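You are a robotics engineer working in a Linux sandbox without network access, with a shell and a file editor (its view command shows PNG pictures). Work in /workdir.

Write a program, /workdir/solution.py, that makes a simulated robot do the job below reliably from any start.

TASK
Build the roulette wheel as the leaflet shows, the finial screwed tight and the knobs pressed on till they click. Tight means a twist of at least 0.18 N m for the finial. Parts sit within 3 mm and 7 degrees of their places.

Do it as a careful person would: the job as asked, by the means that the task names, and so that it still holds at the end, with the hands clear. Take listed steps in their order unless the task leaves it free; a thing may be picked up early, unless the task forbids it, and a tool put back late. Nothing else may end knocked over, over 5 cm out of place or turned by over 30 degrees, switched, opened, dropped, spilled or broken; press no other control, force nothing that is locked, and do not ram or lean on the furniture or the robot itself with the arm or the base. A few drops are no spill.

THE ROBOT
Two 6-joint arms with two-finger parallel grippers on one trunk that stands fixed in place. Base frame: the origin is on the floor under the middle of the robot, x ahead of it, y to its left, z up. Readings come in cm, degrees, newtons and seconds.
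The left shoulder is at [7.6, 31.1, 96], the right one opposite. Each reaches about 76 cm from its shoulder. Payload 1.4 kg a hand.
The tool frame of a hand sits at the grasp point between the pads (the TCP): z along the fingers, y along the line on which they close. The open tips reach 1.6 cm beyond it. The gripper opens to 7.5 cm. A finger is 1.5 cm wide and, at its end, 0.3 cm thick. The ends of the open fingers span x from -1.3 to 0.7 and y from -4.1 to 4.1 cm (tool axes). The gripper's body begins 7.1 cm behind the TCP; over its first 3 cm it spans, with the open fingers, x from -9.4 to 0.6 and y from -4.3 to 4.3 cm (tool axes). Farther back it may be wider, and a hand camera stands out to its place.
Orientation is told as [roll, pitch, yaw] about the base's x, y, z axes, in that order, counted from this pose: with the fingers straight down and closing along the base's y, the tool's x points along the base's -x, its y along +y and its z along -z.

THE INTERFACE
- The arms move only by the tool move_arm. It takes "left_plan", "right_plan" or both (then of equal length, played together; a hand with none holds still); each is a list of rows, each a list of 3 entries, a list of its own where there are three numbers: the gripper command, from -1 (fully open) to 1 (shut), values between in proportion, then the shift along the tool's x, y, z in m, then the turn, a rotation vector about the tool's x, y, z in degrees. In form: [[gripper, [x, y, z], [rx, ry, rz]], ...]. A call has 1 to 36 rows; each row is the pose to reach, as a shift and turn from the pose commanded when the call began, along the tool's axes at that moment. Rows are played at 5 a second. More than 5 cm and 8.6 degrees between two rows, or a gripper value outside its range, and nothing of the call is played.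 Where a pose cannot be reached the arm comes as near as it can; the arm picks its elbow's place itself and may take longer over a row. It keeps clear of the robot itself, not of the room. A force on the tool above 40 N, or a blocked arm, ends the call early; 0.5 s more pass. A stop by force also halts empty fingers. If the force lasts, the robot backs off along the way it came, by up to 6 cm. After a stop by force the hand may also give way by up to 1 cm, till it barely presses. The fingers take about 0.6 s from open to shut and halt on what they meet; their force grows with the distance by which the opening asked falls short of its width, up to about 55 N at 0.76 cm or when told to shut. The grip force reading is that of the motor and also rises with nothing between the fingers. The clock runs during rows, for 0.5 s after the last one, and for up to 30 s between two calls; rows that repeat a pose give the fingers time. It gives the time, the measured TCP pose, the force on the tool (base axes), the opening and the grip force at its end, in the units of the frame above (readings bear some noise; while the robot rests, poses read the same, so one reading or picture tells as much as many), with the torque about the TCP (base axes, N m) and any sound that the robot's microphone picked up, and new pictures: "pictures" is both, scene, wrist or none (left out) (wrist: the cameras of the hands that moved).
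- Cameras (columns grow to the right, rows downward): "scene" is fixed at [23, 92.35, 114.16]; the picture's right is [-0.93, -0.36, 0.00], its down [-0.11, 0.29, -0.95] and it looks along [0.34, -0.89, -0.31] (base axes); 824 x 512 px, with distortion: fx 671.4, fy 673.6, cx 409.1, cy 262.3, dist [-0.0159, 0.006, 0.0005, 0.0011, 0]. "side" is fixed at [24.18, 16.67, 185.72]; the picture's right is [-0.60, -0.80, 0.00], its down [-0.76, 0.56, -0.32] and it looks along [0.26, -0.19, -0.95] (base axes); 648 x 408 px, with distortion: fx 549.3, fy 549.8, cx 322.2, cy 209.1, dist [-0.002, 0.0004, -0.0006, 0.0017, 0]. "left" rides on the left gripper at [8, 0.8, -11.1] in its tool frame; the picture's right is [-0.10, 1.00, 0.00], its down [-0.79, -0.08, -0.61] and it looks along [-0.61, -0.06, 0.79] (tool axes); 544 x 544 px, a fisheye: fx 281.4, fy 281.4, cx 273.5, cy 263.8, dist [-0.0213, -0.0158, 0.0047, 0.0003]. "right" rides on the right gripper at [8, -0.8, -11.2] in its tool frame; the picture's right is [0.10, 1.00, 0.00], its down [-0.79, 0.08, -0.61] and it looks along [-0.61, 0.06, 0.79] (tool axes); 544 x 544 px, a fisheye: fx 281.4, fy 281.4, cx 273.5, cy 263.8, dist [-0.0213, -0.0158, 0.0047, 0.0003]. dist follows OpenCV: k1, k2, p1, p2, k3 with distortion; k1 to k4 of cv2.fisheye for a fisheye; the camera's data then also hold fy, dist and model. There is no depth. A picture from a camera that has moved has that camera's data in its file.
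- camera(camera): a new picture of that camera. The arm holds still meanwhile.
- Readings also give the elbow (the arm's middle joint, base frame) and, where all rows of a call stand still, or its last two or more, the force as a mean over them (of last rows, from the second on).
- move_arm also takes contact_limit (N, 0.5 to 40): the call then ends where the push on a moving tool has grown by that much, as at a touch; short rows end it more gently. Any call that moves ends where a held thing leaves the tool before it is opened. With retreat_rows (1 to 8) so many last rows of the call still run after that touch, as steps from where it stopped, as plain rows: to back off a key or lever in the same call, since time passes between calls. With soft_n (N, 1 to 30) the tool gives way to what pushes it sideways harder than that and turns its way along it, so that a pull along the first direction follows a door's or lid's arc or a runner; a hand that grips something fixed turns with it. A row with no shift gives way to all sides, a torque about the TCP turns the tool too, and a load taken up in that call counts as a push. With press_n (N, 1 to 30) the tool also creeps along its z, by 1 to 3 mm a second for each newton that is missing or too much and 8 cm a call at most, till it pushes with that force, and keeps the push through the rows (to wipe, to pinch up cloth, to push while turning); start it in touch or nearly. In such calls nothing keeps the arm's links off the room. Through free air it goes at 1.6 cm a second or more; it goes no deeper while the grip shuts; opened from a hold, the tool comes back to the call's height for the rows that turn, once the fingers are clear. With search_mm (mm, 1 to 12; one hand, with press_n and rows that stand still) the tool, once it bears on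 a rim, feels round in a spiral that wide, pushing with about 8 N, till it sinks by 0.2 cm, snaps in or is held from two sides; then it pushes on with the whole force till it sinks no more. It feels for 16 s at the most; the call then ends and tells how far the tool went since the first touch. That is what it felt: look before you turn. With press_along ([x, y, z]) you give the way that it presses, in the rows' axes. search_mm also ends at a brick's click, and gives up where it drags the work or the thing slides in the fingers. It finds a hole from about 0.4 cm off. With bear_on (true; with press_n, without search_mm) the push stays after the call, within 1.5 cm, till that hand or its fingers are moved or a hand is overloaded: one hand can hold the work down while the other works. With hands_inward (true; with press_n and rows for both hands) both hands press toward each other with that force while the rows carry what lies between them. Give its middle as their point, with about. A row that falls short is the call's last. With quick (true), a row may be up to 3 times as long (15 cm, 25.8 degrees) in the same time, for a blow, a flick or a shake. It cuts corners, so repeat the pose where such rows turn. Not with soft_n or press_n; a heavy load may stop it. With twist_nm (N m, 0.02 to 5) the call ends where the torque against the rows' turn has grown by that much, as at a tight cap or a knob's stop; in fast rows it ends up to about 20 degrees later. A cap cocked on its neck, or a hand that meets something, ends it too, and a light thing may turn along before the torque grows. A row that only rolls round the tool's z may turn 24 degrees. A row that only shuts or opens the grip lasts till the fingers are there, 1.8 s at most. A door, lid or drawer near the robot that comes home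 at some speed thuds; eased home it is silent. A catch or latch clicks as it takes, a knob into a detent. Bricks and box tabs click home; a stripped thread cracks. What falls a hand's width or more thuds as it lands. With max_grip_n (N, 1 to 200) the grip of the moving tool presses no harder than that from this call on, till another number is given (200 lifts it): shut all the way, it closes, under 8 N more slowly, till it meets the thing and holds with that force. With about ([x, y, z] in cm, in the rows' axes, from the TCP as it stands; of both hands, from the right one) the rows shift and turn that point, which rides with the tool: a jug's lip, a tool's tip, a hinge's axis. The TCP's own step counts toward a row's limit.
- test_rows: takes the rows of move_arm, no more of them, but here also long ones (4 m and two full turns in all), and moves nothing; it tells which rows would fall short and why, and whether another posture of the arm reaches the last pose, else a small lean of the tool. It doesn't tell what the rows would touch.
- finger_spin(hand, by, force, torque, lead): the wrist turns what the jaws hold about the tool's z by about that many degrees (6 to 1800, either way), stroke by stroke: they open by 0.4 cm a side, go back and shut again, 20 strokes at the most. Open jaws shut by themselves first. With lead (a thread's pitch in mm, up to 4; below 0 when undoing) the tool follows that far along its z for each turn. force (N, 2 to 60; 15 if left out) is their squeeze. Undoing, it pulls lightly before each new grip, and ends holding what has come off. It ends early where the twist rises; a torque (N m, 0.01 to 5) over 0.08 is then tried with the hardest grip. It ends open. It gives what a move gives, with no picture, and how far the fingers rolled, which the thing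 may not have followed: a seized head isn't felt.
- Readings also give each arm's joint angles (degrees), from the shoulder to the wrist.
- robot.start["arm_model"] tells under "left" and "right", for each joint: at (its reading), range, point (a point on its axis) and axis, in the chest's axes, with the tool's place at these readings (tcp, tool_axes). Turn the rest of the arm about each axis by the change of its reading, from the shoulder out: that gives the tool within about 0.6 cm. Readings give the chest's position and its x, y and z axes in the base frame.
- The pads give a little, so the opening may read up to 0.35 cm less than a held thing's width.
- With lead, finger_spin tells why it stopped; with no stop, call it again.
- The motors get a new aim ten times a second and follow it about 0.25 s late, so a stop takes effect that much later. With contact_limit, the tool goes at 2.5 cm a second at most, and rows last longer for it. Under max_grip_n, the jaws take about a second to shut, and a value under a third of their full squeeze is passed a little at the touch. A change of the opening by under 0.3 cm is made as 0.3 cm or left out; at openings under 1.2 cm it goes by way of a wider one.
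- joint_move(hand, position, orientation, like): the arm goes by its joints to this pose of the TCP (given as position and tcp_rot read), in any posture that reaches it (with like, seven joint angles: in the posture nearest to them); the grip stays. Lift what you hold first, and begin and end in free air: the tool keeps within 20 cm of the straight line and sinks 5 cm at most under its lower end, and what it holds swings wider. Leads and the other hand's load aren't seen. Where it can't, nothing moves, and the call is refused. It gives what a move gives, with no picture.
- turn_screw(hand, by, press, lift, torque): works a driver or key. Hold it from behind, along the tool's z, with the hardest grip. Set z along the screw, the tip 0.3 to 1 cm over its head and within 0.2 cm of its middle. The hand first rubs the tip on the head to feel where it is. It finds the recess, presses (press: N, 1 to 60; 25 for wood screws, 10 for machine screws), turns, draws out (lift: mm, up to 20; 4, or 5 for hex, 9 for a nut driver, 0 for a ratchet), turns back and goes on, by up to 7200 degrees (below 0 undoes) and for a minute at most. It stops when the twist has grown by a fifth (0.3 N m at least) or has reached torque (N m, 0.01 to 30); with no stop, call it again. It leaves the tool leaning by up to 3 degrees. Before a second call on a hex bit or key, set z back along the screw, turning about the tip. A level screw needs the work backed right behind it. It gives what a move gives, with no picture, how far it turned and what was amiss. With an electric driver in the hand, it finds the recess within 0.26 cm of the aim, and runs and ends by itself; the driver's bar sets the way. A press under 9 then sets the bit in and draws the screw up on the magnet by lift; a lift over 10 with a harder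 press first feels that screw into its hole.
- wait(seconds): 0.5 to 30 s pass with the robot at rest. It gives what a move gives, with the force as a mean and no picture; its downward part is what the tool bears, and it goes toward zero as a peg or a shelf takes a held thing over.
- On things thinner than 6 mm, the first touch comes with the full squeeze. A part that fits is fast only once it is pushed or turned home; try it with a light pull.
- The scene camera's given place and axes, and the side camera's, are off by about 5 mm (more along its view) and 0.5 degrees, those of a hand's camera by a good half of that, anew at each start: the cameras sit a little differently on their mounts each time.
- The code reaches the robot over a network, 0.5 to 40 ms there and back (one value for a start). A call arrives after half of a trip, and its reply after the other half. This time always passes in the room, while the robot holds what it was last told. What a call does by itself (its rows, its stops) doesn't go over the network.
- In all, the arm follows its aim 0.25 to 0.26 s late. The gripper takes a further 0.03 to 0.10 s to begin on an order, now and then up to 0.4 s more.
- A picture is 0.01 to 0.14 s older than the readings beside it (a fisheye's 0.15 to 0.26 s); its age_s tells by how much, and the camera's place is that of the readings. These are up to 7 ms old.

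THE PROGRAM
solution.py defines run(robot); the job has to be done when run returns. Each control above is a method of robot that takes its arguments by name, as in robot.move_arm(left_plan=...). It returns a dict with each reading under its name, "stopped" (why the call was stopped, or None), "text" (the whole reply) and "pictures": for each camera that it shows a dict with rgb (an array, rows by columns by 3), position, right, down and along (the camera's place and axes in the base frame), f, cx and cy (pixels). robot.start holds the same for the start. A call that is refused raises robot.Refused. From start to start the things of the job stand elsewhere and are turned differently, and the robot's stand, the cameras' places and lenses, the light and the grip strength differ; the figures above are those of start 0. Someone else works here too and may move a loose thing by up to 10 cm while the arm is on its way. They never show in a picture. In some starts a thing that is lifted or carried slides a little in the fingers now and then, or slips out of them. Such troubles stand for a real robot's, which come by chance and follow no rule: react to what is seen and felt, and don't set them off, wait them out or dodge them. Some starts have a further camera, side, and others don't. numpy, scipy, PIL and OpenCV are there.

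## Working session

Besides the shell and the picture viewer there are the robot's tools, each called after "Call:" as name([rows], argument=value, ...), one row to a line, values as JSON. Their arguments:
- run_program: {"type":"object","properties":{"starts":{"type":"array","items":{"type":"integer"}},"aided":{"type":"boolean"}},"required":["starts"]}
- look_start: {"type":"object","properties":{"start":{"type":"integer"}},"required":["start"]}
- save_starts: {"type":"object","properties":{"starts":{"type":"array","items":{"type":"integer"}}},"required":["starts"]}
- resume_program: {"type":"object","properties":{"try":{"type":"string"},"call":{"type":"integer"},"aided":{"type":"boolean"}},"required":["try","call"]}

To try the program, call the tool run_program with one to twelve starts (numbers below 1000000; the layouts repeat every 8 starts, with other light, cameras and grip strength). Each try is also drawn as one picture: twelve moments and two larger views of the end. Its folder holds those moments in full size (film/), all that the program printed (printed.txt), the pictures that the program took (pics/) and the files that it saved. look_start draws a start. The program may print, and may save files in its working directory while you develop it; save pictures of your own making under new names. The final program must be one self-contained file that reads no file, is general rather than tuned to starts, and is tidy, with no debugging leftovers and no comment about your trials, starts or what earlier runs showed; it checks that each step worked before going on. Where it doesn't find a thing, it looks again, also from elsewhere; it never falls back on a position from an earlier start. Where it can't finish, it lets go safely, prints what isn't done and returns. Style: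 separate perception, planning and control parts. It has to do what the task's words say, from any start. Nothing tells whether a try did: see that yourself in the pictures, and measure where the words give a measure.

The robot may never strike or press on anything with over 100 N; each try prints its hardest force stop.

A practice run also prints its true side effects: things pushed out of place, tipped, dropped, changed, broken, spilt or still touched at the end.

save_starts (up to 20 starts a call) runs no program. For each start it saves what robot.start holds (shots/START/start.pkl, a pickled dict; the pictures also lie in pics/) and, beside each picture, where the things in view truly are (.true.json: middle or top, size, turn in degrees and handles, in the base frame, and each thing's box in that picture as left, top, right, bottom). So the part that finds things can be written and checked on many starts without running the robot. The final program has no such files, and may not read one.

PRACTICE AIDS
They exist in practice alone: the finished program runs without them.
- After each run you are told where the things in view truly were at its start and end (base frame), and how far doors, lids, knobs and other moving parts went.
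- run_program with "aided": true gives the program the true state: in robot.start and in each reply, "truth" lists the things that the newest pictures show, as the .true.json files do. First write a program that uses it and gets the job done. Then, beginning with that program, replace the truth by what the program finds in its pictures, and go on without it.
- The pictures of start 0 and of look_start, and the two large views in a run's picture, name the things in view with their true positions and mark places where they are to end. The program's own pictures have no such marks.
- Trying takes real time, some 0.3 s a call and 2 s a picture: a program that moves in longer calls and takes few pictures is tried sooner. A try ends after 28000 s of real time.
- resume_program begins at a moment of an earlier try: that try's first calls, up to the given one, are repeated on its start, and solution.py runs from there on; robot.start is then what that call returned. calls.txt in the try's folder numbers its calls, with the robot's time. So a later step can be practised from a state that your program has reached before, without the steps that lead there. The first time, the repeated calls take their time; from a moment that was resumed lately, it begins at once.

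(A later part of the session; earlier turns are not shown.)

```bash
cd /workdir; cat src/00_head.py src/10_geometry.py src/20_models.py
```

```text
"""Builds the roulette wheel with two arms, guided by the hand cameras.

Lengths are in cm and angles in radians; a pose is a 4 x 4 matrix in the base frame.
The file has five parts: geometry, models, perception, planning and control.
"""
import itertools
import math
from contextlib import suppress
from dataclasses import dataclass, field
from functools import cached_property, lru_cache

import cv2
import numpy as np
from scipy.optimize import linear_sum_assignment
from scipy.spatial import ConvexHull
from scipy.spatial.transform import Rotation

DEG = math.pi / 180
SIDES = ("left", "right")
AHEAD, UP = np.array([1.0, 0.0, 0.0]), np.array([0.0, 0.0, 1.0])


class Trouble(Exception):
    """A step cannot be done as things stand."""
# ======================================================================================
# Geometry
# ======================================================================================

def rot_x(angle):
    c, s = math.cos(angle), math.sin(angle)
    return np.array([[1, 0, 0], [0, c, -s], [0, s, c]])


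def rot_y(angle):
    c, s = math.cos(angle), math.sin(angle)
    return np.array([[c, 0, s], [0, 1, 0], [-s, 0, c]])


def rot_z(angle):
    c, s = math.cos(angle), math.sin(angle)
    return np.array([[c, -s, 0], [s, c, 0], [0, 0, 1]])


def rotation(vector):
    return cv2.Rodrigues(np.asarray(vector, float))[0]


def rotation_vector(matrix):
    cosine = (np.trace(matrix) - 1) / 2
    if cosine < -0.9:
        return Rotation.from_matrix(matrix).as_rotvec()
    axis = np.array([matrix[2, 1] - matrix[1, 2], matrix[0, 2] - matrix[2, 0], matrix[1, 0] - matrix[0, 1]]) / 2
    sine = math.sqrt(axis @ axis)
    return axis * (math.atan2(sine, cosine) / sine) if sine > 1e-12 else axis


def frame(place=(0, 0, 0), axes=None):
    pose = np.eye(4)
    pose[:3, 3] = place
    if axes is not None:
        pose[:3, :3] = axes
    return pose


def upright(place, yaw=0.0):
    return frame(place, rot_z(yaw))


def inverse(pose):
    return frame(-pose[:3, 3] @ pose[:3, :3], pose[:3, :3].T)


def carry(pose, points):
    """Takes points from the pose's own axes to the outer ones."""
    return np.asarray(points) @ pose[:3, :3].T + pose[:3, 3]


def localise(pose, points):
    """Takes points from the outer axes to the pose's own."""
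    return (np.asarray(points) - pose[:3, 3]) @ pose[:3, :3]


def nudged(pose, step):
    """Shifts a pose by step[:3] and turns it about its origin by step[3:], in the outer axes."""
    return frame(pose[:3, 3] + step[:3], rotation(step[3:]) @ pose[:3, :3])


def step_between(start, end):
    return np.concatenate([end[:3, 3] - start[:3, 3], rotation_vector(end[:3, :3] @ start[:3, :3].T)])


def shifted(pose, shift):
    return frame(pose[:3, 3] + shift, pose[:3, :3])


def raised(pose, height):
    return shifted(pose, height * UP)


def swung(pose, centre, angle):
    """Turns a pose about the vertical through a point."""
    return upright(centre, angle) @ shifted(pose, -np.asarray(centre))


def yaw_of(pose):
    return math.atan2(pose[1, 0] - pose[0, 1], pose[0, 0] + pose[1, 1])


def tilt_of(pose):
    return math.acos(min(1.0, max(-1.0, pose[2, 2])))


def wrapped(angle, period=2 * math.pi):
    return (angle + period / 2) % period - period / 2


def heading(vector):
    return math.atan2(vector[1], vector[0])


def direction(angle):
    return np.array([math.cos(angle), math.sin(angle), 0.0])


def length(vector):
    return float(np.linalg.norm(vector))


def unit(vectors):
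    return vectors / (np.linalg.norm(vectors, axis=-1, keepdims=True) + 1e-12)


def apart(first, second):
    """The level distance between two poses."""
    return length(first[:2, 3] - second[:2, 3])


def spread(shift, height, tilt, yaw):
    """The covariance of a pose that is known to within these amounts."""
    return np.diag(np.square([shift, shift, height, tilt, tilt, yaw]))


def spread_in(axes, deviations):
    """The covariance of a pose from its six deviations along and about the given axes."""
    both = np.kron(np.eye(2), axes)
    return both @ np.diag(np.square(deviations)) @ both.T


# ---- solids --------------------------------------------------------------------------
# A solid tells how far points are from it and which lines of sight it cuts, and it gives
# the edges seen from an eye as rows of (point, tangent, colour step across the edge).
# Its lumps are sets of points whose hulls together make up its silhouette, less what
# shows through both ends of its bore.

ANY_STEP = (0, 0, 0)


def edge_rows(points, tangents, step=ANY_STEP):
    rows = np.empty((len(points), 9))
    rows[:, :3], rows[:, 3:6], rows[:, 6:] = points, tangents, step
    return rows


def line_edge(start, end, spacing, step=ANY_STEP):
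    start, end = np.asarray(start, float), np.asarray(end, float)
    count = max(1, round(length(end - start) / spacing) - 1)
    along = np.arange(1, count + 1)[:, None] / (count + 1)
    return edge_rows(start + along * (end - start), unit(end - start), step)


def ring_edge(radius, height, spacing, step=ANY_STEP):
    angles = np.linspace(0, 2 * math.pi, int(np.clip(2 * math.pi * radius / spacing, 8, 140)), endpoint=False)
    c, s = np.cos(angles), np.sin(angles)
    return edge_rows(np.c_[radius * c, radius * s, height + 0 * c], np.c_[-s, c, 0 * c], step)


class Lathe:
    """A solid of revolution. Its outline of (radius, height) runs outward along the bottom.

    rings are the corners of the outline that show as edges, limbs those that show only against
    the background, and flanks the stretches that do so.
    """

    def __init__(self, outline, rings=(), flanks=(), limbs=()):
        self.outline = np.array(outline, float)
        self.rings, self.flanks, self.limbs = rings, flanks, limbs
        self.radius, self.top = self.outline.max(axis=0)
        self.bottom = self.outline[:, 1].min()
        self.cell = 0.02 if self.radius < 4 else 0.04
        self.corners = np.vstack([ring_edge(radius, height, 1.5)[:, :3] for radius, height in self.outline])
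        self.lumps = [np.vstack([ring_edge(radius, height, 0.3 + radius / 8)[:, :3] for radius, height in pair])
                      for pair in zip(self.outline, self.outline[1:]) if pair[1][1] > pair[0][1]]
        self.bore = [ring_edge(radius, height, 0.2)[:, :3] for radius, height in self.outline[[0, -1]] if radius]

    @cached_property
    def grid(self):
        corners = np.round(((self.outline - (0, self.bottom - 1)) / self.cell) * 16).astype(np.int32)
        solid = np.zeros(corners.max(axis=0)[::-1] // 16 + round(1 / self.cell), np.uint8)
        cv2.fillPoly(solid, [corners], 1, shift=4)
        outside, inside = (cv2.distanceTransform(part, cv2.DIST_L2, 0) for part in (1 - solid, solid))
        return (outside - np.maximum(inside - 1, 0)) * self.cell

    def distance(self, points):
        rows, columns = self.grid.shape
        column = np.hypot(points[..., 0], points[..., 1]) / self.cell
        row = (points[..., 2] - self.bottom + 1) / self.cell
        near_column, near_row = np.minimum(column, columns - 1), np.clip(row, 0, rows - 1)
        near = self.grid[(near_row + 0.5).astype(int), (near_column + 0.5).astype(int)]
        beyond = np.hypot(column - near_column, row - near_row) * self.cell
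        return np.where(beyond > 0, np.maximum(np.hypot(near, beyond), beyond + 0.98), near)

    def cuts(self, points, eye, margin):
        rays = eye - points
        far = np.linalg.norm(rays, axis=1)
        rays /= far[:, None]
        half = (self.top - self.bottom) / 2
        offset = points - (0, 0, self.bottom + half)
        middle = -(offset * rays).sum(axis=1)
        chord = np.sqrt(np.maximum(middle ** 2 - (offset ** 2).sum(axis=1) + self.radius ** 2 + half ** 2 + 0.3, 0))
        travelled, far = np.maximum(middle - chord, 0.12), np.minimum(far, middle + chord)
        cut = np.zeros(len(points), bool)
        live = np.flatnonzero(travelled < far)
        for _ in range(40):
            if not len(live):
                break
            free = self.distance(points[live] + travelled[live, None] * rays[live]) - margin
            cut[live] = free < 0
            travelled[live] += np.maximum(free, 0.1)
            live = live[(free >= 0) & (travelled[live] < far[live])]
        return cut

    def edges(self, eye, spacing):
        found = [ring_edge(*self.outline[index], spacing) for index in self.rings]
        for index in self.limbs:
            rows = ring_edge(*self.outline[index], spacing)
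            out = unit(rows[:, :2]) @ eye[:2] - self.outline[index, 0]
            facing = [rise * out > run * (eye[2] - rows[:, 2])
                      for run, rise in np.diff(self.outline[index - 1:index + 2], axis=0)]
            found.append(rows[facing[0] != facing[1]])
        for index in self.flanks:
            (low_r, low_z), (high_r, high_z) = self.outline[index:index + 2]
            cosine = (low_r + (high_r - low_r) * (eye[2] - low_z) / (high_z - low_z)) / (length(eye[:2]) + 1e-9)
            if abs(cosine) < 0.9:
                for side in (-1, 1):
                    out = direction(heading(eye) + side * math.acos(cosine))
                    found.append(line_edge(low_r * out + low_z * UP, high_r * out + high_z * UP, spacing))
        return found


class Convex:
    """The hull of some corners; lines are the pairs of corners that show as edges."""

    def __init__(self, corners, lines=()):
        self.corners, self.lines = np.array(corners, float), lines
        self.planes = np.unique(ConvexHull(self.corners).equations.round(6), axis=0)
        self.box, self.lumps, self.bore = (self.corners.min(axis=0), self.corners.max(axis=0)), [self.corners], []

    def distance(self, points):
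        beyond = np.linalg.norm(points - np.clip(points, *self.box), axis=-1)
        faces = (points @ self.planes[:, :3].T + self.planes[:, 3]).max(axis=-1)
        return np.where(faces > 0, np.maximum(faces, beyond), faces)

    def cuts(self, points, eye, margin):
        here = points @ self.planes[:, :3].T + self.planes[:, 3] - margin
        there = self.planes[:, :3] @ eye + self.planes[:, 3] - margin
        crossing = here / (here - there + 1e-12)
        enter = np.where(here > 0, np.where(there > 0, np.inf, crossing), 0).max(axis=1)
        leave = np.where((here <= 0) & (there > 0), crossing, 1).min(axis=1)
        return enter < leave

    def edges(self, eye, spacing):
        return [line_edge(self.corners[a], self.corners[b], spacing) for a, b in self.lines]


def box(xs, ys, zs, lines=()):
    return Convex(list(itertools.product(xs, ys, zs)), lines)


class Shape:
    """A thing made of placed solids; marks(spacing) gives further edges on its surface."""

    def __init__(self, solids, marks=None):
        self.solids = [item if isinstance(item, tuple) else (item, np.eye(4)) for item in solids]
        self.marks = marks
        self.corners = np.vstack([carry(place, solid.corners) for solid, place in self.solids])
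        self.lumps = [carry(place, lump) for solid, place in self.solids for lump in solid.lumps]
        self.bore = self.solids[0][0].bore
        self.extent = np.linalg.norm(self.corners, axis=1).max()

    def distance(self, points):
        return np.min([solid.distance(localise(place, points)) for solid, place in self.solids], axis=0)

    def cuts(self, points, eye, margin):
        return np.any([solid.cuts(localise(place, points), localise(place, eye), margin)
                       for solid, place in self.solids], axis=0)

    def edges(self, eye, spacing):
        """The edges that the shape itself does not hide from the eye."""
        found = list(self.marks(spacing)) if self.marks else []
        for solid, place in self.solids:
            for rows in solid.edges(localise(place, eye), spacing):
                found.append(edge_rows(carry(place, rows[:, :3]), rows[:, 3:6] @ place[:3, :3].T, rows[:, 6:]))
        rows = np.vstack(found)
        return rows[~self.cuts(rows[:, :3], eye, -0.015)]
# ======================================================================================
# Models of the parts and of the robot. A part's origin is the middle of its underside.
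# ======================================================================================

SLOT_RADIUS, SLOT_HEIGHT = 11.0, 3.93
SLOTS = [upright(SLOT_RADIUS * direction(k * 45 * DEG) + SLOT_HEIGHT * UP, (45 * k + 90 * (1 - k % 2)) * DEG)
         for k in range(8)]
DEFLECTOR_SEATS = tuple(raised(slot, -0.93) for slot in SLOTS)
PINS = [4.55 * direction(k * 90 * DEG) for k in range(4)]
KNOB_SEATS = tuple(upright(pin + 0.5 * UP) for pin in PINS)


def rectangle_edges(place, half_length, half_width, spacing, step=ANY_STEP):
    corners = carry(place, np.array([[1, 1, 0], [-1, 1, 0], [-1, -1, 0], [1, -1, 0]]) * (half_length, half_width, 0))
    return [line_edge(a, b, spacing, step) for a, b in zip(corners, np.roll(corners, -1, axis=0))]


def bowl_rings(spacing):
    return [ring_edge(9.37, 3.58, spacing, (1, 0, 0.5)), ring_edge(12.66, 4.03, spacing, (-1, 0, -1)),
            ring_edge(14.18, 5.71, 2 * spacing, (1, 0, 1)), ring_edge(14.71, 5.71, 2 * spacing, (-1, 0, -1))]


def bowl_slots(spacing):
    return [edge for slot in SLOTS for edge in
            rectangle_edges(raised(slot, 0.04), 0.6, 0.3, min(spacing, 0.2), (1, 0, 0))
            + rectangle_edges(raised(slot, 0.04), 0.95, 0.61, min(spacing, 0.3))]


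BOWL_BODY = Lathe([(0, 0), (15.15, 0), (15.15, 5.3), (14.8, 5.65), (14.0, 5.65), (12.7, 3.98), (9.4, 3.54),
                   (9.4, 1.1), (0.6, 1.1), (0.6, 4.0), (0.4, 4.3), (0, 4.3)])
BOWL = Shape([BOWL_BODY], bowl_rings)

DEFLECTOR = Shape([
    Convex([(x, y, z) for z in (0.89, 1.57) for x, y in
            ((1.3, 0), (0.45, 0.6), (-0.45, 0.6), (-1.3, 0), (-0.45, -0.6), (0.45, -0.6))]
           + [(0.4, 0, 1.95), (-0.4, 0, 1.95)],
           [(6, 7), (7, 8), (8, 9), (9, 10), (10, 11), (11, 6), (12, 13), (12, 6), (12, 7), (12, 11),
            (13, 8), (13, 9), (13, 10)]),
    box((-0.55, 0.55), (-0.25, 0.25), (0, 0.9))])

BEARING = Shape([Lathe([(0.64, 0), (1.6, 0), (1.6, 1.0), (0.64, 1.0)], rings=(1, 2, 3), flanks=(1,))],
                lambda spacing: [ring_edge(1.35, 1.01, spacing, (0, 0, 1)), ring_edge(0.94, 1.01, spacing, (0, 0, -1))])

ROTOR = Shape([Lathe([(0, 0), (9.05, 0), (9.05, 1.3), (5.48, 1.52), (1.53, 2.58), (1.53, 4.37), (0.35, 4.37),
                      (0.35, 9.15), (0.39, 9.15), (0.39, 9.97), (0.28, 10.1), (0, 10.1)],
                     rings=(2, 4, 5, 10), flanks=(4, 6, 8))],
              lambda spacing: [ring_edge(5.48, 1.53, spacing, (-1, 0, -1))])

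TURRET = Shape([Lathe([(0.42, 0), (1.6, 0), (1.6, 0.35), (1.18, 0.66), (0.96, 2.8), (1.2, 3.0), (1.2, 3.4), (0.42, 3.4)],
                      rings=(1, 2, 3, 6, 7), flanks=(3, 5))])

CROSS = Shape([Lathe([(0.51, 0), (1.2, 0), (1.2, 1.17), (0.51, 1.17)], rings=(1, 2, 3), flanks=(1,))]
              + [(solid, upright(pin, heading(pin))) for pin in PINS for solid in (
                  box((-3.4, -0.55), (-0.265, 0.265), (0.03, 0.49), [(1, 5), (3, 7), (0, 4), (2, 6)]),
                  Lathe([(0, 0), (0.565, 0), (0.565, 0.5), (0.21, 0.5), (0.21, 1.33), (0, 1.33)],
                        rings=(1, 2, 4), flanks=(3,)))])

FINIAL = Shape([Lathe([(0, 0), (1.3, 0), (1.3, 1.36), (0.3, 2.15), (0.57, 2.76), (0.18, 3.4), (0, 3.4)],
                      rings=(1, 2, 5), flanks=(1, 2, 4), limbs=(4,))])

KNOB = Shape([Lathe([(0, 0), (0.745, 0), (0.75, 1.11), (0.665, 1.5), (0.36, 1.8), (0, 1.8)],
                    rings=(1,), flanks=(1, 2, 3), limbs=(2, 3, 4))])

TRAY_HOLES = [upright((x, y, 1.0)) for x in (-6.9, -2.3, 2.3, 6.9) for y in (-2.5, 2.5)]
TRAY = Shape([box((-8.8, 8.8), (-4.2, 4.2), (0, 1.59), [(1, 3), (3, 7), (7, 5), (5, 1), (0, 2), (2, 6), (6, 4), (4, 0)])])
OVERSIZE = Shape([Lathe([(0, 0), (2.6, 0), (2.6, 3.4), (0, 3.4)])])


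@lru_cache(maxsize=32)
def bowl_shapes(filled):
    """The bowl with deflectors in the numbered slots: without its rings, and with them."""
    solids = [BOWL_BODY] + [(DEFLECTOR.solids[0][0], DEFLECTOR_SEATS[slot]) for slot in filled]
    return Shape(solids, bowl_slots), Shape(solids, lambda spacing: bowl_rings(spacing) + bowl_slots(spacing))


@lru_cache(maxsize=8)
def cross_with_knobs(pins):
    return Shape(CROSS.solids + [(KNOB.solids[0][0], KNOB_SEATS[pin]) for pin in pins])


@dataclass(eq=False)
class Kind:
    """A kind of part, how it is gripped, and where it belongs.

    It is gripped across width, with the finger tips at tip_height over its origin; the opening then
    reads gap. Its seats count from a part of the kind base, and it first meets that part entry above them.
    Its weight is in N. Once fallen, it lies turned by one of its falls and is gripped at the height waist.
    """
    name: str
    shape: Shape
    width: float = 0.0
    gap: float = 0.0
    tip_height: float = 0.0
    base: "Kind" = None
    seats: tuple = ()
    entry: float = 0.0
    weight: float = 0.0
    falls: tuple = ()
    waist: float = 0.0

    @property
    def opening(self):
        return self.width + 1.4

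    @property
    def height(self):
        return self.shape.corners[:, 2].max()

    def resting(self, point, axes):
        """Its pose when, turned to some axes, it rests on a level surface with its waist over a point."""
        return frame(point - axes[:, 2] * (self.waist, self.waist, 0) - (self.shape.corners @ axes[2]).min() * UP, axes)


def on_axis(height):
    return (upright(height * UP),)


def rolled(*angles):
    return tuple(rot_x(angle * DEG) for angle in angles)


A_BOWL, A_TRAY, A_STRANGER = Kind("bowl", BOWL), Kind("tray", TRAY), Kind("stranger", TURRET)
A_DEFLECTOR = Kind("deflector", DEFLECTOR, 1.2, 1.07, 1.07, A_BOWL, DEFLECTOR_SEATS, 0.93, 0.1,
                   (*rolled(90, 148, 69), rot_y(50 * DEG)), 1.23)
A_BEARING = Kind("bearing", BEARING, 3.2, 2.87, 0.2, A_BOWL, on_axis(1.0), 3.3, 0.4, rolled(90), 0.9)
A_ROTOR = Kind("rotor", ROTOR, 0.7, 0.7, 6.3, A_BOWL, on_axis(2.0), 2.3, 4.35)
A_TURRET = Kind("turret", TURRET, 2.4, 2.06, 1.2, A_ROTOR, on_axis(4.4), 5.7, 0.9, rolled(98, 180), 3.0)
A_CROSS = Kind("cross", CROSS, 2.4, 2.15, 0.25, A_ROTOR, on_axis(7.8), 2.3, 0.7)
A_FINIAL = Kind("finial", FINIAL, 2.6, 2.45, 0.3, A_ROTOR, on_axis(9.7), 0.4, 0.55, rolled(90), 0.9)
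A_KNOB = Kind("knob", KNOB, 1.5, 1.39, 0.3, A_CROSS, KNOB_SEATS, 0.83, 0.1, rolled(90), 0.85)
LEAFLET_ORDER = (A_DEFLECTOR, A_BEARING, A_ROTOR, A_TURRET, A_CROSS, A_FINIAL, A_KNOB)
SMALL_KINDS = (A_BEARING, A_TURRET, A_FINIAL, A_KNOB)

FINIAL_TIGHT, THREAD_PITCH = 9.0, 0.125
ROTOR_PIVOT, ROTOR_PLAY = 1.6, 4.4 * DEG


@dataclass(eq=False)
class Thing:
    """A thing, or a seat for one. Its place counts from the thing that it is on, if any."""
    kind: Kind
    place: np.ndarray
    on: "Thing" = None

    @property
    def pose(self):
        return self.place if self.on is None else self.on.pose @ self.place

    @property
    def point(self):
        return self.pose[:3, 3]

    @property
    def root(self):
        return self if self.on is None else self.on.root

    @property
    def fallen(self):
        return tilt_of(self.place) > 3 * DEG

    @property
    def underside(self):
        return carry(self.pose, self.kind.shape.corners)[:, 2].min()

    def found_at(self, pose):
        """Takes over a measured pose; what the thing is on shifts with it."""
        if self.fallen:
            self.place = pose
        else:
            self.root.place = shifted(self.root.place, pose[:3, 3] - self.point)
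            self.place = swung(self.place, self.place[:3, 3], yaw_of(pose) - yaw_of(self.pose))


# ---- the hand, in the tool's axes ------------------------------------------------------

OPEN, FINGER_FRONT, FINGER_TIP = 7.5, 0.55, 1.65
FINGER_BACK = [(0.334, 1.37), (0.555, 0.17), (0.73, -0.93), (1.027, -1.73), (1.53, -2.93), (2.19, -4.53)]


def finger_slant(z):
    return -0.58 - 0.89 * (FINGER_TIP - z)


def finger_piece(side, sections):
    return Convex([(x, side * y, z) for z, thickness in sections
                   for x in (FINGER_FRONT, finger_slant(z)) for y in (0.03, 0.03 + thickness)])


FINGER_PIECES = [(side, finger_piece(side, sections)) for side in (-1, 1)
                 for sections in ([(FINGER_TIP, 0.3), (-0.8, 0.735)], [(-0.8, 0.735), (-6.5, 3.0)])]


def fingers(gap):
    return Shape([(piece, frame((0, side * gap / 2, 0))) for side, piece in FINGER_PIECES])


class FingerLines:
    """The outline of the open fingers as their own camera sees it."""

    def __init__(self, gap):
        self.gap = gap

    def edges(self, eye, spacing):
        found = []
        for side in (-1, 1):
            back = [(FINGER_FRONT + 0.02, y, z) for y, z in FINGER_BACK]
            lines = [(a, b, spacing) for a, b in zip(back, back[1:])]
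            lines += [((-1.24, 0.06, 1.27), (-3.36, 0.06, -1.83), spacing),
                      ((FINGER_FRONT, 0.06, 0.9), (FINGER_FRONT, 0.06, -4.1), spacing),
                      ((FINGER_FRONT, 0.08, FINGER_TIP), (FINGER_FRONT, 0.28, FINGER_TIP), 0.05)]
            for *ends, pace in lines:
                found.append(line_edge(*(np.add(ends, (0, self.gap / 2, 0)) * (1, side, 1)), pace))
        return np.vstack(found)


@lru_cache(maxsize=64)
def hand_balls(gap):
    """Balls (x, y, z, radius) that cover the hand, its camera and the camera's bracket."""
    balls = [(x, side * (gap / 2 + y), z, 0.03 + 0.06 * (FINGER_TIP - z))
             for thickness, z in [(0.3, FINGER_TIP), (0.43, 0.9), *FINGER_BACK[1:], (2.15, -6.5)]
             for x in np.linspace(finger_slant(z), FINGER_FRONT, 3 if z > -2 else 5)
             for y in ((0.1, thickness) if z > -1 else (thickness,)) for side in (-1, 1)]
    balls += [(x, y, -8.6, 2.0) for x in (-8.2, -5.6, -3.0, -0.6) for y in (-3.0, 0, 3.0)]
    balls += [(8, y, -11.1, 1.9) for y in (-0.8, 0.8)]
    return np.array(balls + [(5, 0, -13, 2), (1.5, 0, -14, 2), (-4.4, 0, -12, 3.6), (-4.4, 0, -16.6, 4.2)])


# ---- the arm ---------------------------------------------------------------------------

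UPPER_ARM, FOREARM, WRIST_LINK = 26.4, np.array([24.5, 0.0, 6.0]), 7.4
SHOULDER_OUT, HAND_OFFSET = 2.0, np.array([4.4, 0.0, 16.63])
FLANGE_TO_TOOL = np.array([[0.0, 0, 1], [0, 1, 0], [-1, 0, 0]])
HAND_DOWN = np.diag([-1.0, 1, -1])
JOINT_LOW = np.array([-140, -40, -70, -86, -86, -116]) * DEG
JOINT_HIGH = np.array([140, 116, 83, 86, 86, 116]) * DEG
STIFFNESS, MOST_GIVE = np.array([80, 80, 80, 10, 10, 10.0]), 8.0
PLATE = Shape([box((-8, 16), (-42, 42), (79, 85.2))])
PLATE_IN_SIGHT = (Shape([box((-8, 15.8), (-42, 42), (80, 86.3))]), np.eye(4), 0.45)


def hand_axes(yaw, lean=0.0):
    """Fingers down and closing across the yaw, their tips leaning out along it."""
    return rot_z(yaw) @ rot_y(-lean) @ HAND_DOWN


def hand_yaw(pose):
    return heading(pose[:3, 1]) - math.pi / 2


def hand_lean(pose):
    return math.atan2(pose[:3, 2] @ direction(hand_yaw(pose)), -pose[2, 2])


def plate_gap(reading):
    """How far the robot takes a hand to be from its shoulder plate; it reckons with open fingers."""
    balls = hand_balls(OPEN)
    return (PLATE.distance(carry(reading, balls[:, :3])) - balls[:, 3]).min() if reading[0, 3] < 34 else np.inf


def arm_points(base, joints):
    """The shoulder, elbow, pitch joint and wrist, and the tool's axes."""
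    swing = rot_z(joints[0])
    shoulder = base + swing[:, 0] * SHOULDER_OUT
    elbow = shoulder + swing @ rot_y(joints[1])[:, 2] * UPPER_ARM
    pitch = elbow + swing @ rot_y(joints[1] + joints[2]) @ FOREARM
    axes = swing @ rot_y(joints[1] + joints[2] + joints[3])
    wrist = pitch + axes[:, 0] * WRIST_LINK
    return shoulder, elbow, pitch, wrist, axes @ rot_z(joints[4]) @ rot_x(joints[5]) @ FLANGE_TO_TOOL


def tool_pose(base, joints):
    *_, wrist, axes = arm_points(base, joints)
    return frame(wrist + axes @ HAND_OFFSET, axes)


def joints_for(base, pose, stretch=False):
    """The joint angles, elbow up, that put the tool at a pose; if it is too far, None or the stretched arm."""
    wrist = pose[:3, 3] - pose[:3, :3] @ HAND_OFFSET - base
    swing = heading(wrist)
    axes = rot_z(-swing) @ pose[:3, :3] @ FLANGE_TO_TOOL.T
    pitch = math.atan2(-axes[2, 0], axes[0, 0])
    out = math.hypot(wrist[0], wrist[1]) - SHOULDER_OUT - WRIST_LINK * math.cos(pitch)
    up = wrist[2] + WRIST_LINK * math.sin(pitch)
    forearm = math.hypot(FOREARM[0], FOREARM[2])
    cosine = (out ** 2 + up ** 2 - UPPER_ARM ** 2 - forearm ** 2) / (2 * UPPER_ARM * forearm)
    if abs(cosine) > 1 and not stretch:
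        return None
    bend = math.acos(min(1.0, max(-1.0, cosine)))
    shoulder = math.atan2(out, up) - math.atan2(forearm * math.sin(bend), UPPER_ARM + forearm * cosine)
    elbow = bend - math.atan2(FOREARM[0], FOREARM[2])
    return np.array([swing, shoulder, elbow, pitch - shoulder - elbow,
                     math.asin(min(1.0, max(-1.0, axes[1, 0]))), math.atan2(-axes[1, 2], axes[1, 1])])


def upper_arm_balls(base, joints):
    return np.c_[np.linspace(*arm_points(base, joints)[:2], 7), [6.2] * 7]


def arm_balls(base, joints):
    """Balls that cover the forearm and the wrist with its motor."""
    _, elbow, pitch, wrist, _ = arm_points(base, joints)
    outward = (rot_z(joints[0]) @ rot_y(joints[1:4].sum()))[:, 2]
    centres = [*np.linspace(elbow, pitch, 6), wrist + 3.5 * outward, wrist + 7 * outward]
    return np.c_[centres, [4.5] * 6 + [4, 4]]
```

```bash
cd /workdir; cat src/30_vision.py src/35_calibration.py
```

```text
# ======================================================================================
# Perception
# ======================================================================================

NEAR_EDGE = 16.0


@dataclass
class Cloth:
    """The table top as one camera sees it."""
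    hue: np.ndarray
    height: float


class View:
    """A picture of a hand's fisheye camera; pose is where that camera is believed to be."""

    ORIENTATIONS = 8

    def __init__(self, picture, pose):
        self.rgb, self.pose = picture["rgb"], pose
        self.focal = np.array([picture["f"], picture.get("fy", picture["f"])])
        self.centre = np.array([picture["cx"], picture["cy"]])
        self.lens = np.array(picture["dist"], float)
        self.hand, self.blockers, self.cloth = None, [], None

    @property
    def eye(self):
        return self.pose[:3, 3]

    def _bend(self, angle):
        square = np.minimum(angle * angle, 2.5)
        return 1 + square * (self.lens[0] + square * (self.lens[1] + square * (self.lens[2] + square * self.lens[3])))

    def project(self, points):
        local = localise(self.pose, points)
        across = np.hypot(local[..., 0], local[..., 1]) + 1e-12
        angle = np.arctan2(across, local[..., 2])
        return local[..., :2] * (angle * self._bend(angle) / across)[..., None] * self.focal + self.centre

    def rays(self, pixels):
        offset = (np.asarray(pixels, float) - self.centre) / self.focal
        bent = np.linalg.norm(offset, axis=-1) + 1e-12
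        angle = bent
        for _ in range(6):
            angle = bent / self._bend(angle)
        local = np.concatenate([offset * (np.sin(angle) / bent)[..., None], np.cos(angle)[..., None]], axis=-1)
        return local @ self.pose[:3, :3].T

    def on_level(self, pixels, height):
        rays = self.rays(pixels)
        return self.eye + rays * ((height - self.eye[2]) / np.minimum(rays[..., 2], -0.02))[..., None]

    def shows(self, points, blockers=()):
        """Which points lie in the picture, above the hand's body and behind no blocker."""
        pixels = self.project(points)
        offset = pixels - self.centre
        seen = (np.linalg.norm(offset, axis=1) < 1.02 * self.focal[0]) & (offset[:, 1] < 0.3 * self.focal[1])
        seen &= (pixels > 4).all(axis=1) & (pixels[:, 0] < self.rgb.shape[1] - 5)
        for shape, pose, margin in itertools.chain(self.blockers, blockers):
            if seen.any():
                seen[seen] = ~shape.cuts(localise(pose, points[seen]), localise(pose, self.eye), margin)
        return seen

    @cached_property
    def tones(self):
        """Lightness, redness and yellowness, each relative to the brightness round about."""
        smooth = cv2.GaussianBlur(self.rgb.astype(np.float32), (0, 0), 0.6)
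        mix = np.float32([[1 / 3, 1 / 3, 1 / 3], [1.5, -1.5, 0], [0.75, 0.75, -1.5]])
        return cv2.transform(smooth, mix), cv2.GaussianBlur(smooth.mean(axis=2), (0, 0), 3) + 12

    @cached_property
    def edge_maps(self):
        """For each orientation, from 0 to 255, how surely an edge with that normal passes by each pixel."""
        tones, level = self.tones
        across, down = (cv2.Sobel(tones, cv2.CV_32F, *order, scale=1 / 8) / level[..., None]
                        for order in ((1, 0), (0, 1)))
        uneven, skew = (across ** 2 - down ** 2).sum(axis=2), 2 * (across * down).sum(axis=2)
        uneven, skew = (cv2.GaussianBlur(part, (0, 0), 0.7) for part in (uneven, skew))
        size = np.hypot(uneven, skew) + 1e-9
        strength = size / (size + 0.05 ** 2)
        strength *= np.sqrt(size / cv2.dilate(size, np.ones((5, 5), np.uint8)))
        angles = np.arange(self.ORIENTATIONS) * 2 * math.pi / self.ORIENTATIONS
        return np.array([np.uint8(255 * strength * np.maximum((uneven * math.cos(a) + skew * math.sin(a)) / size, 0) ** 3)
                         for a in angles])

    def hues(self):
        """Red and blue relative to green, and green itself, all as logarithms."""
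        logs = np.log(cv2.GaussianBlur(self.rgb.astype(np.float32), (0, 0), 0.9) + 8)
        return cv2.transform(logs, np.float32([[1, -1, 0], [0, -1, 1], [0, 1, 0]]))

    @cached_property
    def oddness(self):
        """From 0 to 1, how unlike the table top round about each pixel is."""
        hues = self.hues()
        coarse = cv2.resize(hues, None, fx=0.25, fy=0.25, interpolation=cv2.INTER_AREA)
        ground = self.on_level(4 * np.dstack(np.meshgrid(*map(np.arange, coarse.shape[1::-1]))) + 1.5, self.cloth.height)
        plain = (ground[..., 0] > NEAR_EDGE) & (np.linalg.norm(ground - self.eye, axis=2) < 70)
        plain[plain] = self.shows(ground[plain])
        usual = np.float32([*self.cloth.hue, 0])
        for _ in range(4):
            like = plain * np.exp(-np.square(coarse[..., :2] - usual[:2]).sum(axis=2) / 0.012) + 1e-12
            usual = (like[..., None] * coarse).sum(axis=(0, 1)) / like.sum()
            usual[:2] = np.clip(usual[:2], self.cloth.hue - 0.08, self.cloth.hue + 0.08)
        like = plain * np.exp(-np.square(coarse[..., :2] - usual[:2]).sum(axis=2) / 0.025)
        local = cv2.GaussianBlur(like[..., None] * coarse, (0, 0), 5) + 0.02 * usual
        local /= cv2.GaussianBlur(like, (0, 0), 5)[..., None] + 0.02
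        local[..., :2] = np.clip(local[..., :2], usual[:2] - 0.07, usual[:2] + 0.07)
        change = hues - cv2.resize(local, hues.shape[1::-1])
        far = np.square(change[..., :2] / 0.13).sum(axis=2) + np.square(np.maximum(change[..., 2], 0) / 0.35)
        return np.float32(far ** 2 / (1 + far ** 2))

    def crossings(self, pixels, normals, steps, reach):
        """The offsets and strengths of the four strongest edges along each normal."""
        pace = 0.5 if reach < 6 else 1.0
        offsets = np.arange(-reach - 1, reach + 1.01, pace)
        line = pixels[:, None] + normals[:, None] * offsets[:, None]
        sideways = 1.2 * normals[:, None, ::-1] * (-1, 1)
        tones, level = self.tones
        profile = sum(sample(tones, line + k * sideways) for k in (-1, 0, 1)) / 3
        slope = (profile[:, 2:] - profile[:, :-2]) / (2 * pace)
        strength = np.linalg.norm(slope, axis=2) * ((slope * steps[:, None]).sum(axis=2) >= 0)
        before, peak, after = strength[:, :-2], strength[:, 1:-1], strength[:, 2:]
        places = offsets[2:-2] + pace * 0.5 * (before - after) / np.minimum(before - 2 * peak + after, -1e-9)
        peak = peak * ((peak > before) & (peak >= after)) / sample(level, line[:, 2:-2])
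        best = np.argsort(-peak, axis=1)[:, :4]
        return np.take_along_axis(places, best, 1), np.take_along_axis(peak, best, 1)


def sample(image, pixels, blend=cv2.INTER_CUBIC):
    pixels = pixels.astype(np.float32)
    return cv2.remap(image, pixels[..., 0], pixels[..., 1], blend, borderMode=cv2.BORDER_REPLICATE)


class Outline:
    """The edges of a shape at a pose as they would show in a view."""

    def __init__(self, view, shape, pose, blockers=()):
        spacing = 3.0 * length(view.eye - pose[:3, 3]) / view.focal[0]
        rows = shape.edges(localise(pose, view.eye), spacing)
        points = carry(pose, rows[:, :3])
        seen = view.shows(points, blockers)
        self.share = seen.mean()
        self.view, self.pose, self.rows, self.points = view, pose, rows[seen], points[seen]
        self.pixels = view.project(self.points)
        tangents = unit(view.project(self.points + 0.01 * self.rows[:, 3:6] @ pose[:3, :3].T) - self.pixels)
        self.normals = tangents[:, ::-1] * (-1, 1)

    def __len__(self):
        return len(self.points)

    def slopes(self):
        """How each pixel moves with a nudge of the pose: an array of points x 2 x 6."""
        by_shift = np.stack([self.view.project(self.points + 1e-3 * axis) - self.pixels for axis in np.eye(3)], 2) * 1e3
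        lever = (self.points - self.pose[:3, 3])[:, None]
        return np.concatenate([by_shift, np.cross(lever, by_shift)], axis=2)

    def best_shift(self, reach):
        """The shift in the picture at which the outline lies best on edges, and how well."""
        maps = self.view.edge_maps
        count, rows, columns = maps.shape
        kinds = np.round(np.arctan2(self.normals[:, 1], self.normals[:, 0]) / math.pi * count).astype(int) % count
        total = np.zeros((2 * reach + 1,) * 2, np.float32)
        for kind, (u, v) in zip(kinds, np.round(self.pixels).astype(int) - reach):
            patch = maps[kind, max(v, 0):v + len(total), max(u, 0):u + len(total)]
            top, left = max(-v, 0), max(-u, 0)
            total[top:top + patch.shape[0], left:left + patch.shape[1]] += patch
        total = cv2.GaussianBlur(total, (0, 0), 0.8) / (255 * len(self))
        offsets = np.arange(-reach, reach + 1)
        total *= 1 - 0.1 * (offsets ** 2 + offsets[:, None] ** 2) / reach ** 2
        v, u = np.unravel_index(total.argmax(), total.shape)
        return np.array([u - reach, v - reach], float), float(total[v, u])


@dataclass
class Match:
    """A shape fitted to a picture. score is the share of its visible edges that were found."""
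    pose: np.ndarray
    score: float = 0.0
    share: float = 0.0
    information: np.ndarray = field(default_factory=lambda: np.zeros((6, 6)))
    outline: Outline = None
    weights: np.ndarray = None
    errors: np.ndarray = None


def search(view, shape, pose, doubt, blockers=(), yaws=(0.0,)):
    """Slides and turns the outline over the picture, as far as the doubt allows."""
    best = Match(pose)
    for yaw in yaws:
        outline = Outline(view, shape, nudged(pose, [0, 0, 0, 0, 0, yaw]), blockers)
        if len(outline) < 8:
            continue
        slope = outline.slopes().mean(axis=0)[:, :3]
        blur = slope @ doubt[:3, :3] @ slope.T
        shift, score = outline.best_shift(int(np.clip(2.5 * math.sqrt(np.linalg.eigvalsh(blur)[1]), 3, 70)))
        if score > best.score:
            best = Match(shifted(outline.pose, doubt[:3, :3] @ slope.T @ np.linalg.solve(blur, shift)), score)
    return best


def refine(view, shape, pose, doubt, blockers=(), expected=None, reaches=(5, 3, 2)):
    """Draws the outline onto the nearest edges; the doubt is about the expected pose."""
    expected = pose if expected is None else expected
    prior = np.linalg.inv(doubt)
    for reach in reaches:
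        outline = Outline(view, shape, pose, blockers)
        if len(outline) < 8:
            return Match(pose)
        slopes = np.einsum("nk,nkj->nj", outline.normals, outline.slopes())
        offsets, strengths = view.crossings(outline.pixels, outline.normals, outline.rows[:, 6:], reach)
        trust = strengths ** 2.5 / (strengths ** 2 + 0.05 ** 2) / np.sqrt(strengths.max(axis=1, keepdims=True) + 1e-9)
        pull, step = prior @ step_between(pose, expected), np.zeros(6)
        for width in np.geomspace(0.5 * reach, max(0.6, 0.2 * reach), 8):
            errors = offsets - (slopes @ step)[:, None]
            weights = trust * np.exp(-0.5 * (errors / width) ** 2)
            weights /= weights.sum(axis=1, keepdims=True) + 0.15
            weighted = slopes.T * (0.6 / width ** 2)
            information = (weighted * weights.sum(axis=1)) @ slopes
            step = np.linalg.solve(information + prior, weighted @ (weights * offsets).sum(axis=1) + pull)
        pose = nudged(pose, step)
    found = weights.sum(axis=1)
    errors = (weights * offsets).sum(axis=1) / (found + 1e-9)
    return Match(pose, float(found.mean() / 0.87), outline.share, information, outline, found, errors)


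def locate(view, shape, expected, doubt, blockers=(), yaws=(0.0,)):
    rough = search(view, shape, expected, doubt, blockers, yaws)
    return refine(view, shape, rough.pose, doubt, blockers, expected) if rough.score else rough
# ---- where the hands truly are -------------------------------------------------------

class ArmModel:
    """Turns an arm's readings into the true pose of its hand and camera, and back."""

    # Joint offsets, joint gains, sag of three joints, three link lengths, tool shift, base shift.
    DEVIATIONS = np.concatenate([[3 * DEG] * 6, [0.007] * 6, [0.6 * DEG] * 3, [0.008] * 3, [0.1] * 3, [0.2] * 3])

    def __init__(self, base, mount, lens):
        self.base, self.mount, self.lens = base, mount, lens
        self.errors = np.zeros(len(self.DEVIATIONS))
        self.cloth = None

    def hand(self, joints, errors=None):
        offsets, gains, sag, stretch, tool, base = np.split(self.errors if errors is None else errors,
                                                            (6, 12, 15, 18, 21))
        true = joints + offsets + gains * joints
        true[1:4] += sag * (math.sin(joints[1]), math.cos(joints[1] + joints[2]), math.cos(joints[1:4].sum()))
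        *points, axes = arm_points(self.base + base, true)
        return frame(points[-1] + stretch @ np.diff(points, axis=0) + axes @ (HAND_OFFSET + tool), axes)

    def joints(self, pose):
        """The readings at which the hand is truly at a pose; None if it is out of reach."""
        wanted = joints = joints_for(self.base, pose)
        for _ in range(3):
            reached = None if joints is None else joints_for(self.base, self.hand(joints))
            if reached is None:
                return None
            joints = joints + wanted - reached
        return joints

    def strain(self, joints, force, point):
        """The give of the joints when the hand pushes on a point with a force in N."""
        pose = self.hand(joints)
        slopes = np.array([step_between(pose, self.hand(joints + 1e-5 * axis)) for axis in np.eye(6)]) * 1e5
        return slopes @ np.r_[force, np.cross(point - pose[:3, 3], force)] / 100 / STIFFNESS

    def strength(self, pose, point):
        """How hard the hand can press down on a point before the robot takes the arm for blocked."""
        joints = self.joints(pose)
        aim = self.hand(joints + self.strain(joints, -10 * UP, point))
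        return 10 * MOST_GIVE / length(aim[:3, 3] - pose[:3, 3])

    def sight_fingers(self, shots):
        """Finds the camera's true place on the hand from pictures of the fingers."""
        doubt = spread(0.35, 0.35, 0.25 * DEG, 0.25 * DEG)
        prior = np.linalg.inv(doubt)
        matches = [locate(View(shot.picture, self.mount), FingerLines(shot.gap), np.eye(4), doubt) for shot in shots]
        matches = [match for match in matches if match.score > 0.55]
        if not matches:
            raise Trouble("a hand camera does not show its fingers")
        steps = np.array([step_between(np.eye(4), match.pose) for match in matches])
        usual = np.argsort(np.linalg.norm(steps - np.median(steps, axis=0), axis=1))[:max(1, len(steps) * 4 // 5)]
        total = prior + sum(matches[k].information for k in usual)
        step = np.linalg.solve(total, sum((matches[k].information + prior) @ steps[k] for k in usual))
        self.mount = inverse(nudged(np.eye(4), step)) @ self.mount


@dataclass
class Shot:
    """A picture with the readings beside it."""
    model: ArmModel
    picture: dict
    joints: np.ndarray
    gap: float
    load: tuple = None

    def view(self, past_load=True):
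        """The picture at the camera's true pose; what the hand holds may count as hiding what is behind it."""
        hand = self.model.hand(self.joints)
        view = View(self.picture, hand @ self.model.mount)
        view.hand, view.blockers = hand, [(fingers(self.gap), hand, 0.08), PLATE_IN_SIGHT]
        if self.load and past_load:
            view.blockers.append((self.load[0], hand @ self.load[1], 0.08))
        view.cloth = self.model.cloth
        return view


class Sighting:
    """The bowl as one shot shows it, relative to the hand."""

    NOISE = spread(0.06, 0.04, 0.12 * DEG, 0.16 * DEG)

    def __init__(self, shot, view, match):
        self.model, self.joints = shot.model, shot.joints
        self.hand_in_bowl = inverse(match.pose) @ view.hand
        to_hand = np.eye(6)
        to_hand[:3, 3:] = np.cross(np.eye(3), view.hand[:3, 3] - match.pose[:3, 3]).T
        own = np.linalg.inv(match.information / 5 + np.linalg.inv(spread(3, 3, 0.2, 0.2)))
        self.weight = np.linalg.inv(np.linalg.cholesky(to_hand @ own @ to_hand.T + self.NOISE))
        self.bowl = match.pose


@dataclass
class Calibration:
    errors: dict
    bowls: list
    misfits: list
    cost: float


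def calibrate(sightings, stands):
    """Fits the arms' errors so that the bowl stands still and level.

    stands numbers, for each sighting, the place where the bowl then stood. Gives the errors
    of each arm, the bowl's pose at each stand, and how badly each sighting fits.
    """
    models = list(dict.fromkeys(sighting.model for sighting in sightings))
    size, deviations = len(ArmModel.DEVIATIONS), ArmModel.DEVIATIONS
    first = [sightings[stands.index(stand)].bowl for stand in range(max(stands) + 1)]
    values = np.concatenate([model.errors / deviations for model in models]
                            + [[*bowl[:2, 3], yaw_of(bowl)] for bowl in first] + [[first[0][2, 3]]])
    free = size * len(models)
    prior = np.where(np.arange(len(values)) < free, 1.0, 1e-6)

    def misfit(sighting, own):
        hand = sighting.model.hand(sighting.joints, own[:size] * deviations)
        x, y, yaw, height = own[size:]
        seen = yaw_of(sighting.bowl)
        bowl = upright((x, y, height), seen + wrapped(yaw - seen, 90 * DEG))
        return sighting.weight @ step_between(hand, bowl @ sighting.hand_in_bowl)

    for attempt in range(4):
        normal, pull, misfits = np.diag(prior), -prior * values * (prior == 1), []
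        for sighting, stand in zip(sightings, stands):
            used = np.r_[size * models.index(sighting.model) + np.arange(size), free + 3 * stand + np.arange(3), -1]
            errors = misfit(sighting, values[used])
            slopes = np.array([misfit(sighting, values[used] + 1e-4 * axis) - errors for axis in np.eye(len(used))]) * 1e4
            weight = 1 / (1 + errors @ errors / 25) if attempt else 1
            normal[np.ix_(used, used)] += weight * slopes @ slopes.T
            pull[used] -= weight * slopes @ errors
            misfits.append(length(errors))
        values = values + np.linalg.solve(normal, pull)
    bowls = [upright((x, y, values[-1]), yaw) for x, y, yaw in values[free:-1].reshape(-1, 3)]
    errors = {model: values[size * k:size * (k + 1)] * deviations for k, model in enumerate(models)}
    cost = values[:free] @ values[:free] + 25 * np.log1p(np.square(misfits) / 25).sum()
    return Calibration(errors, bowls, misfits, cost)


def calibrate_allowing_a_move(sightings):
    """As calibrate; if the sightings disagree, the bowl may have been moved between two of them."""
    count = len(sightings)
    still = calibrate(sightings, [0] * count)
    if max(still.misfits) < 6:
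        return still
    moved = [calibrate(sightings, [0] * first + [1] * (count - first)) for first in range(1, count)]
    return min([still] + moved, key=lambda result: result.cost + 20 * len(result.bowls))


# ---- finding the bowl ----------------------------------------------------------------

def spot_bowl(view):
    """Seeks the bowl's light ring anywhere in a view, at any depth; gives its rough pose."""
    half, pace = 150, 0.012
    steps = np.arange(-half, half + 1) * pace
    rays = np.dstack([*np.meshgrid(steps, steps), -np.ones((len(steps),) * 2)])
    points = view.eye + 30 * rays
    seen = view.shows(points[::3, ::3].reshape(-1, 3)).reshape(points[::3, ::3].shape[:2]).astype(np.uint8)
    seen = cv2.erode(cv2.resize(seen, rays.shape[:2]), np.ones((5, 5), np.uint8))
    tones, level = (sample(image, view.project(points), cv2.INTER_LINEAR) for image in view.tones)
    warmth = cv2.GaussianBlur((tones[..., 0] + 0.7 * tones[..., 2]) / (level + 10), (0, 0), 1)
    slopes = [cv2.Sobel(warmth, cv2.CV_32F, *order, scale=1 / 8) for order in ((1, 0), (0, 1))]
    slopes = [part * seen / (np.hypot(*slopes) + 0.04) for part in slopes]
    best = (0.0, None)
    for depth in np.geomspace(17, 48, 28):
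        inner, outer = 9.37 / (depth + 0.45) / pace, 12.66 / depth / pace
        x, y = np.meshgrid(*[np.arange(-int(outer) - 3, int(outer) + 4, dtype=np.float32)] * 2)
        radius = np.hypot(x, y) + 1e-6
        rings = (np.exp(-(radius - inner) ** 2 / 3) / inner - np.exp(-(radius - outer) ** 2 / 3) / outer) / (38 * radius)
        score = sum(cv2.filter2D(part, -1, (rings * axis).astype(np.float32), borderType=cv2.BORDER_CONSTANT)
                    for part, axis in zip(slopes, (x, y)))
        at = np.unravel_index(score.argmax(), score.shape)
        if score[at] > best[0]:
            best = (score[at], upright(view.eye + depth * rays[at] - 4.03 * UP))
    return best


def fit_bowl(view, filled, expected, doubt, blockers=(), yaw_known=True):
    """Fits the bowl by its rings first and then by its slots, of which some may be filled."""
    slots, whole = bowl_shapes(filled)
    rough = search(view, BOWL, expected, doubt, blockers)
    pose = refine(view, BOWL, rough.pose, doubt, blockers, expected, (10, 5, 3)).pose
    turns = np.arange(-6, 7, 1.5) if yaw_known else np.arange(-45, 45, 1.5)
    outlines = [Outline(view, slots, pose @ upright((0, 0, 0), turn * DEG), blockers) for turn in turns]
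    pose = max(outlines, key=lambda outline: outline.best_shift(2)[1] if len(outline) else 0).pose
    return refine(view, whole, pose, doubt, blockers, reaches=(4, 2.5, 2))


def sight_bowl(shot, expected=None, filled=()):
    """The bowl in a shot, near where it is expected or else anywhere; None if it does not show well."""
    view, doubt = shot.view(), spread(1.5, 1.5, 4 * DEG, 0.5)
    yaw = 0.0 if expected is None else yaw_of(expected)
    for pose in [expected, None][expected is None:]:
        pose = spot_bowl(view)[1] if pose is None else pose
        if pose is not None:
            match = fit_bowl(view, filled, upright(pose[:3, 3], yaw), doubt, yaw_known=False)
            near = length(view.eye - match.pose[:3, 3]) < 60
            if match.score > 0.75 and match.share > 0.3 and near and tilt_of(match.pose) < 11 * DEG:
                return Sighting(shot, view, match)
    return None
```

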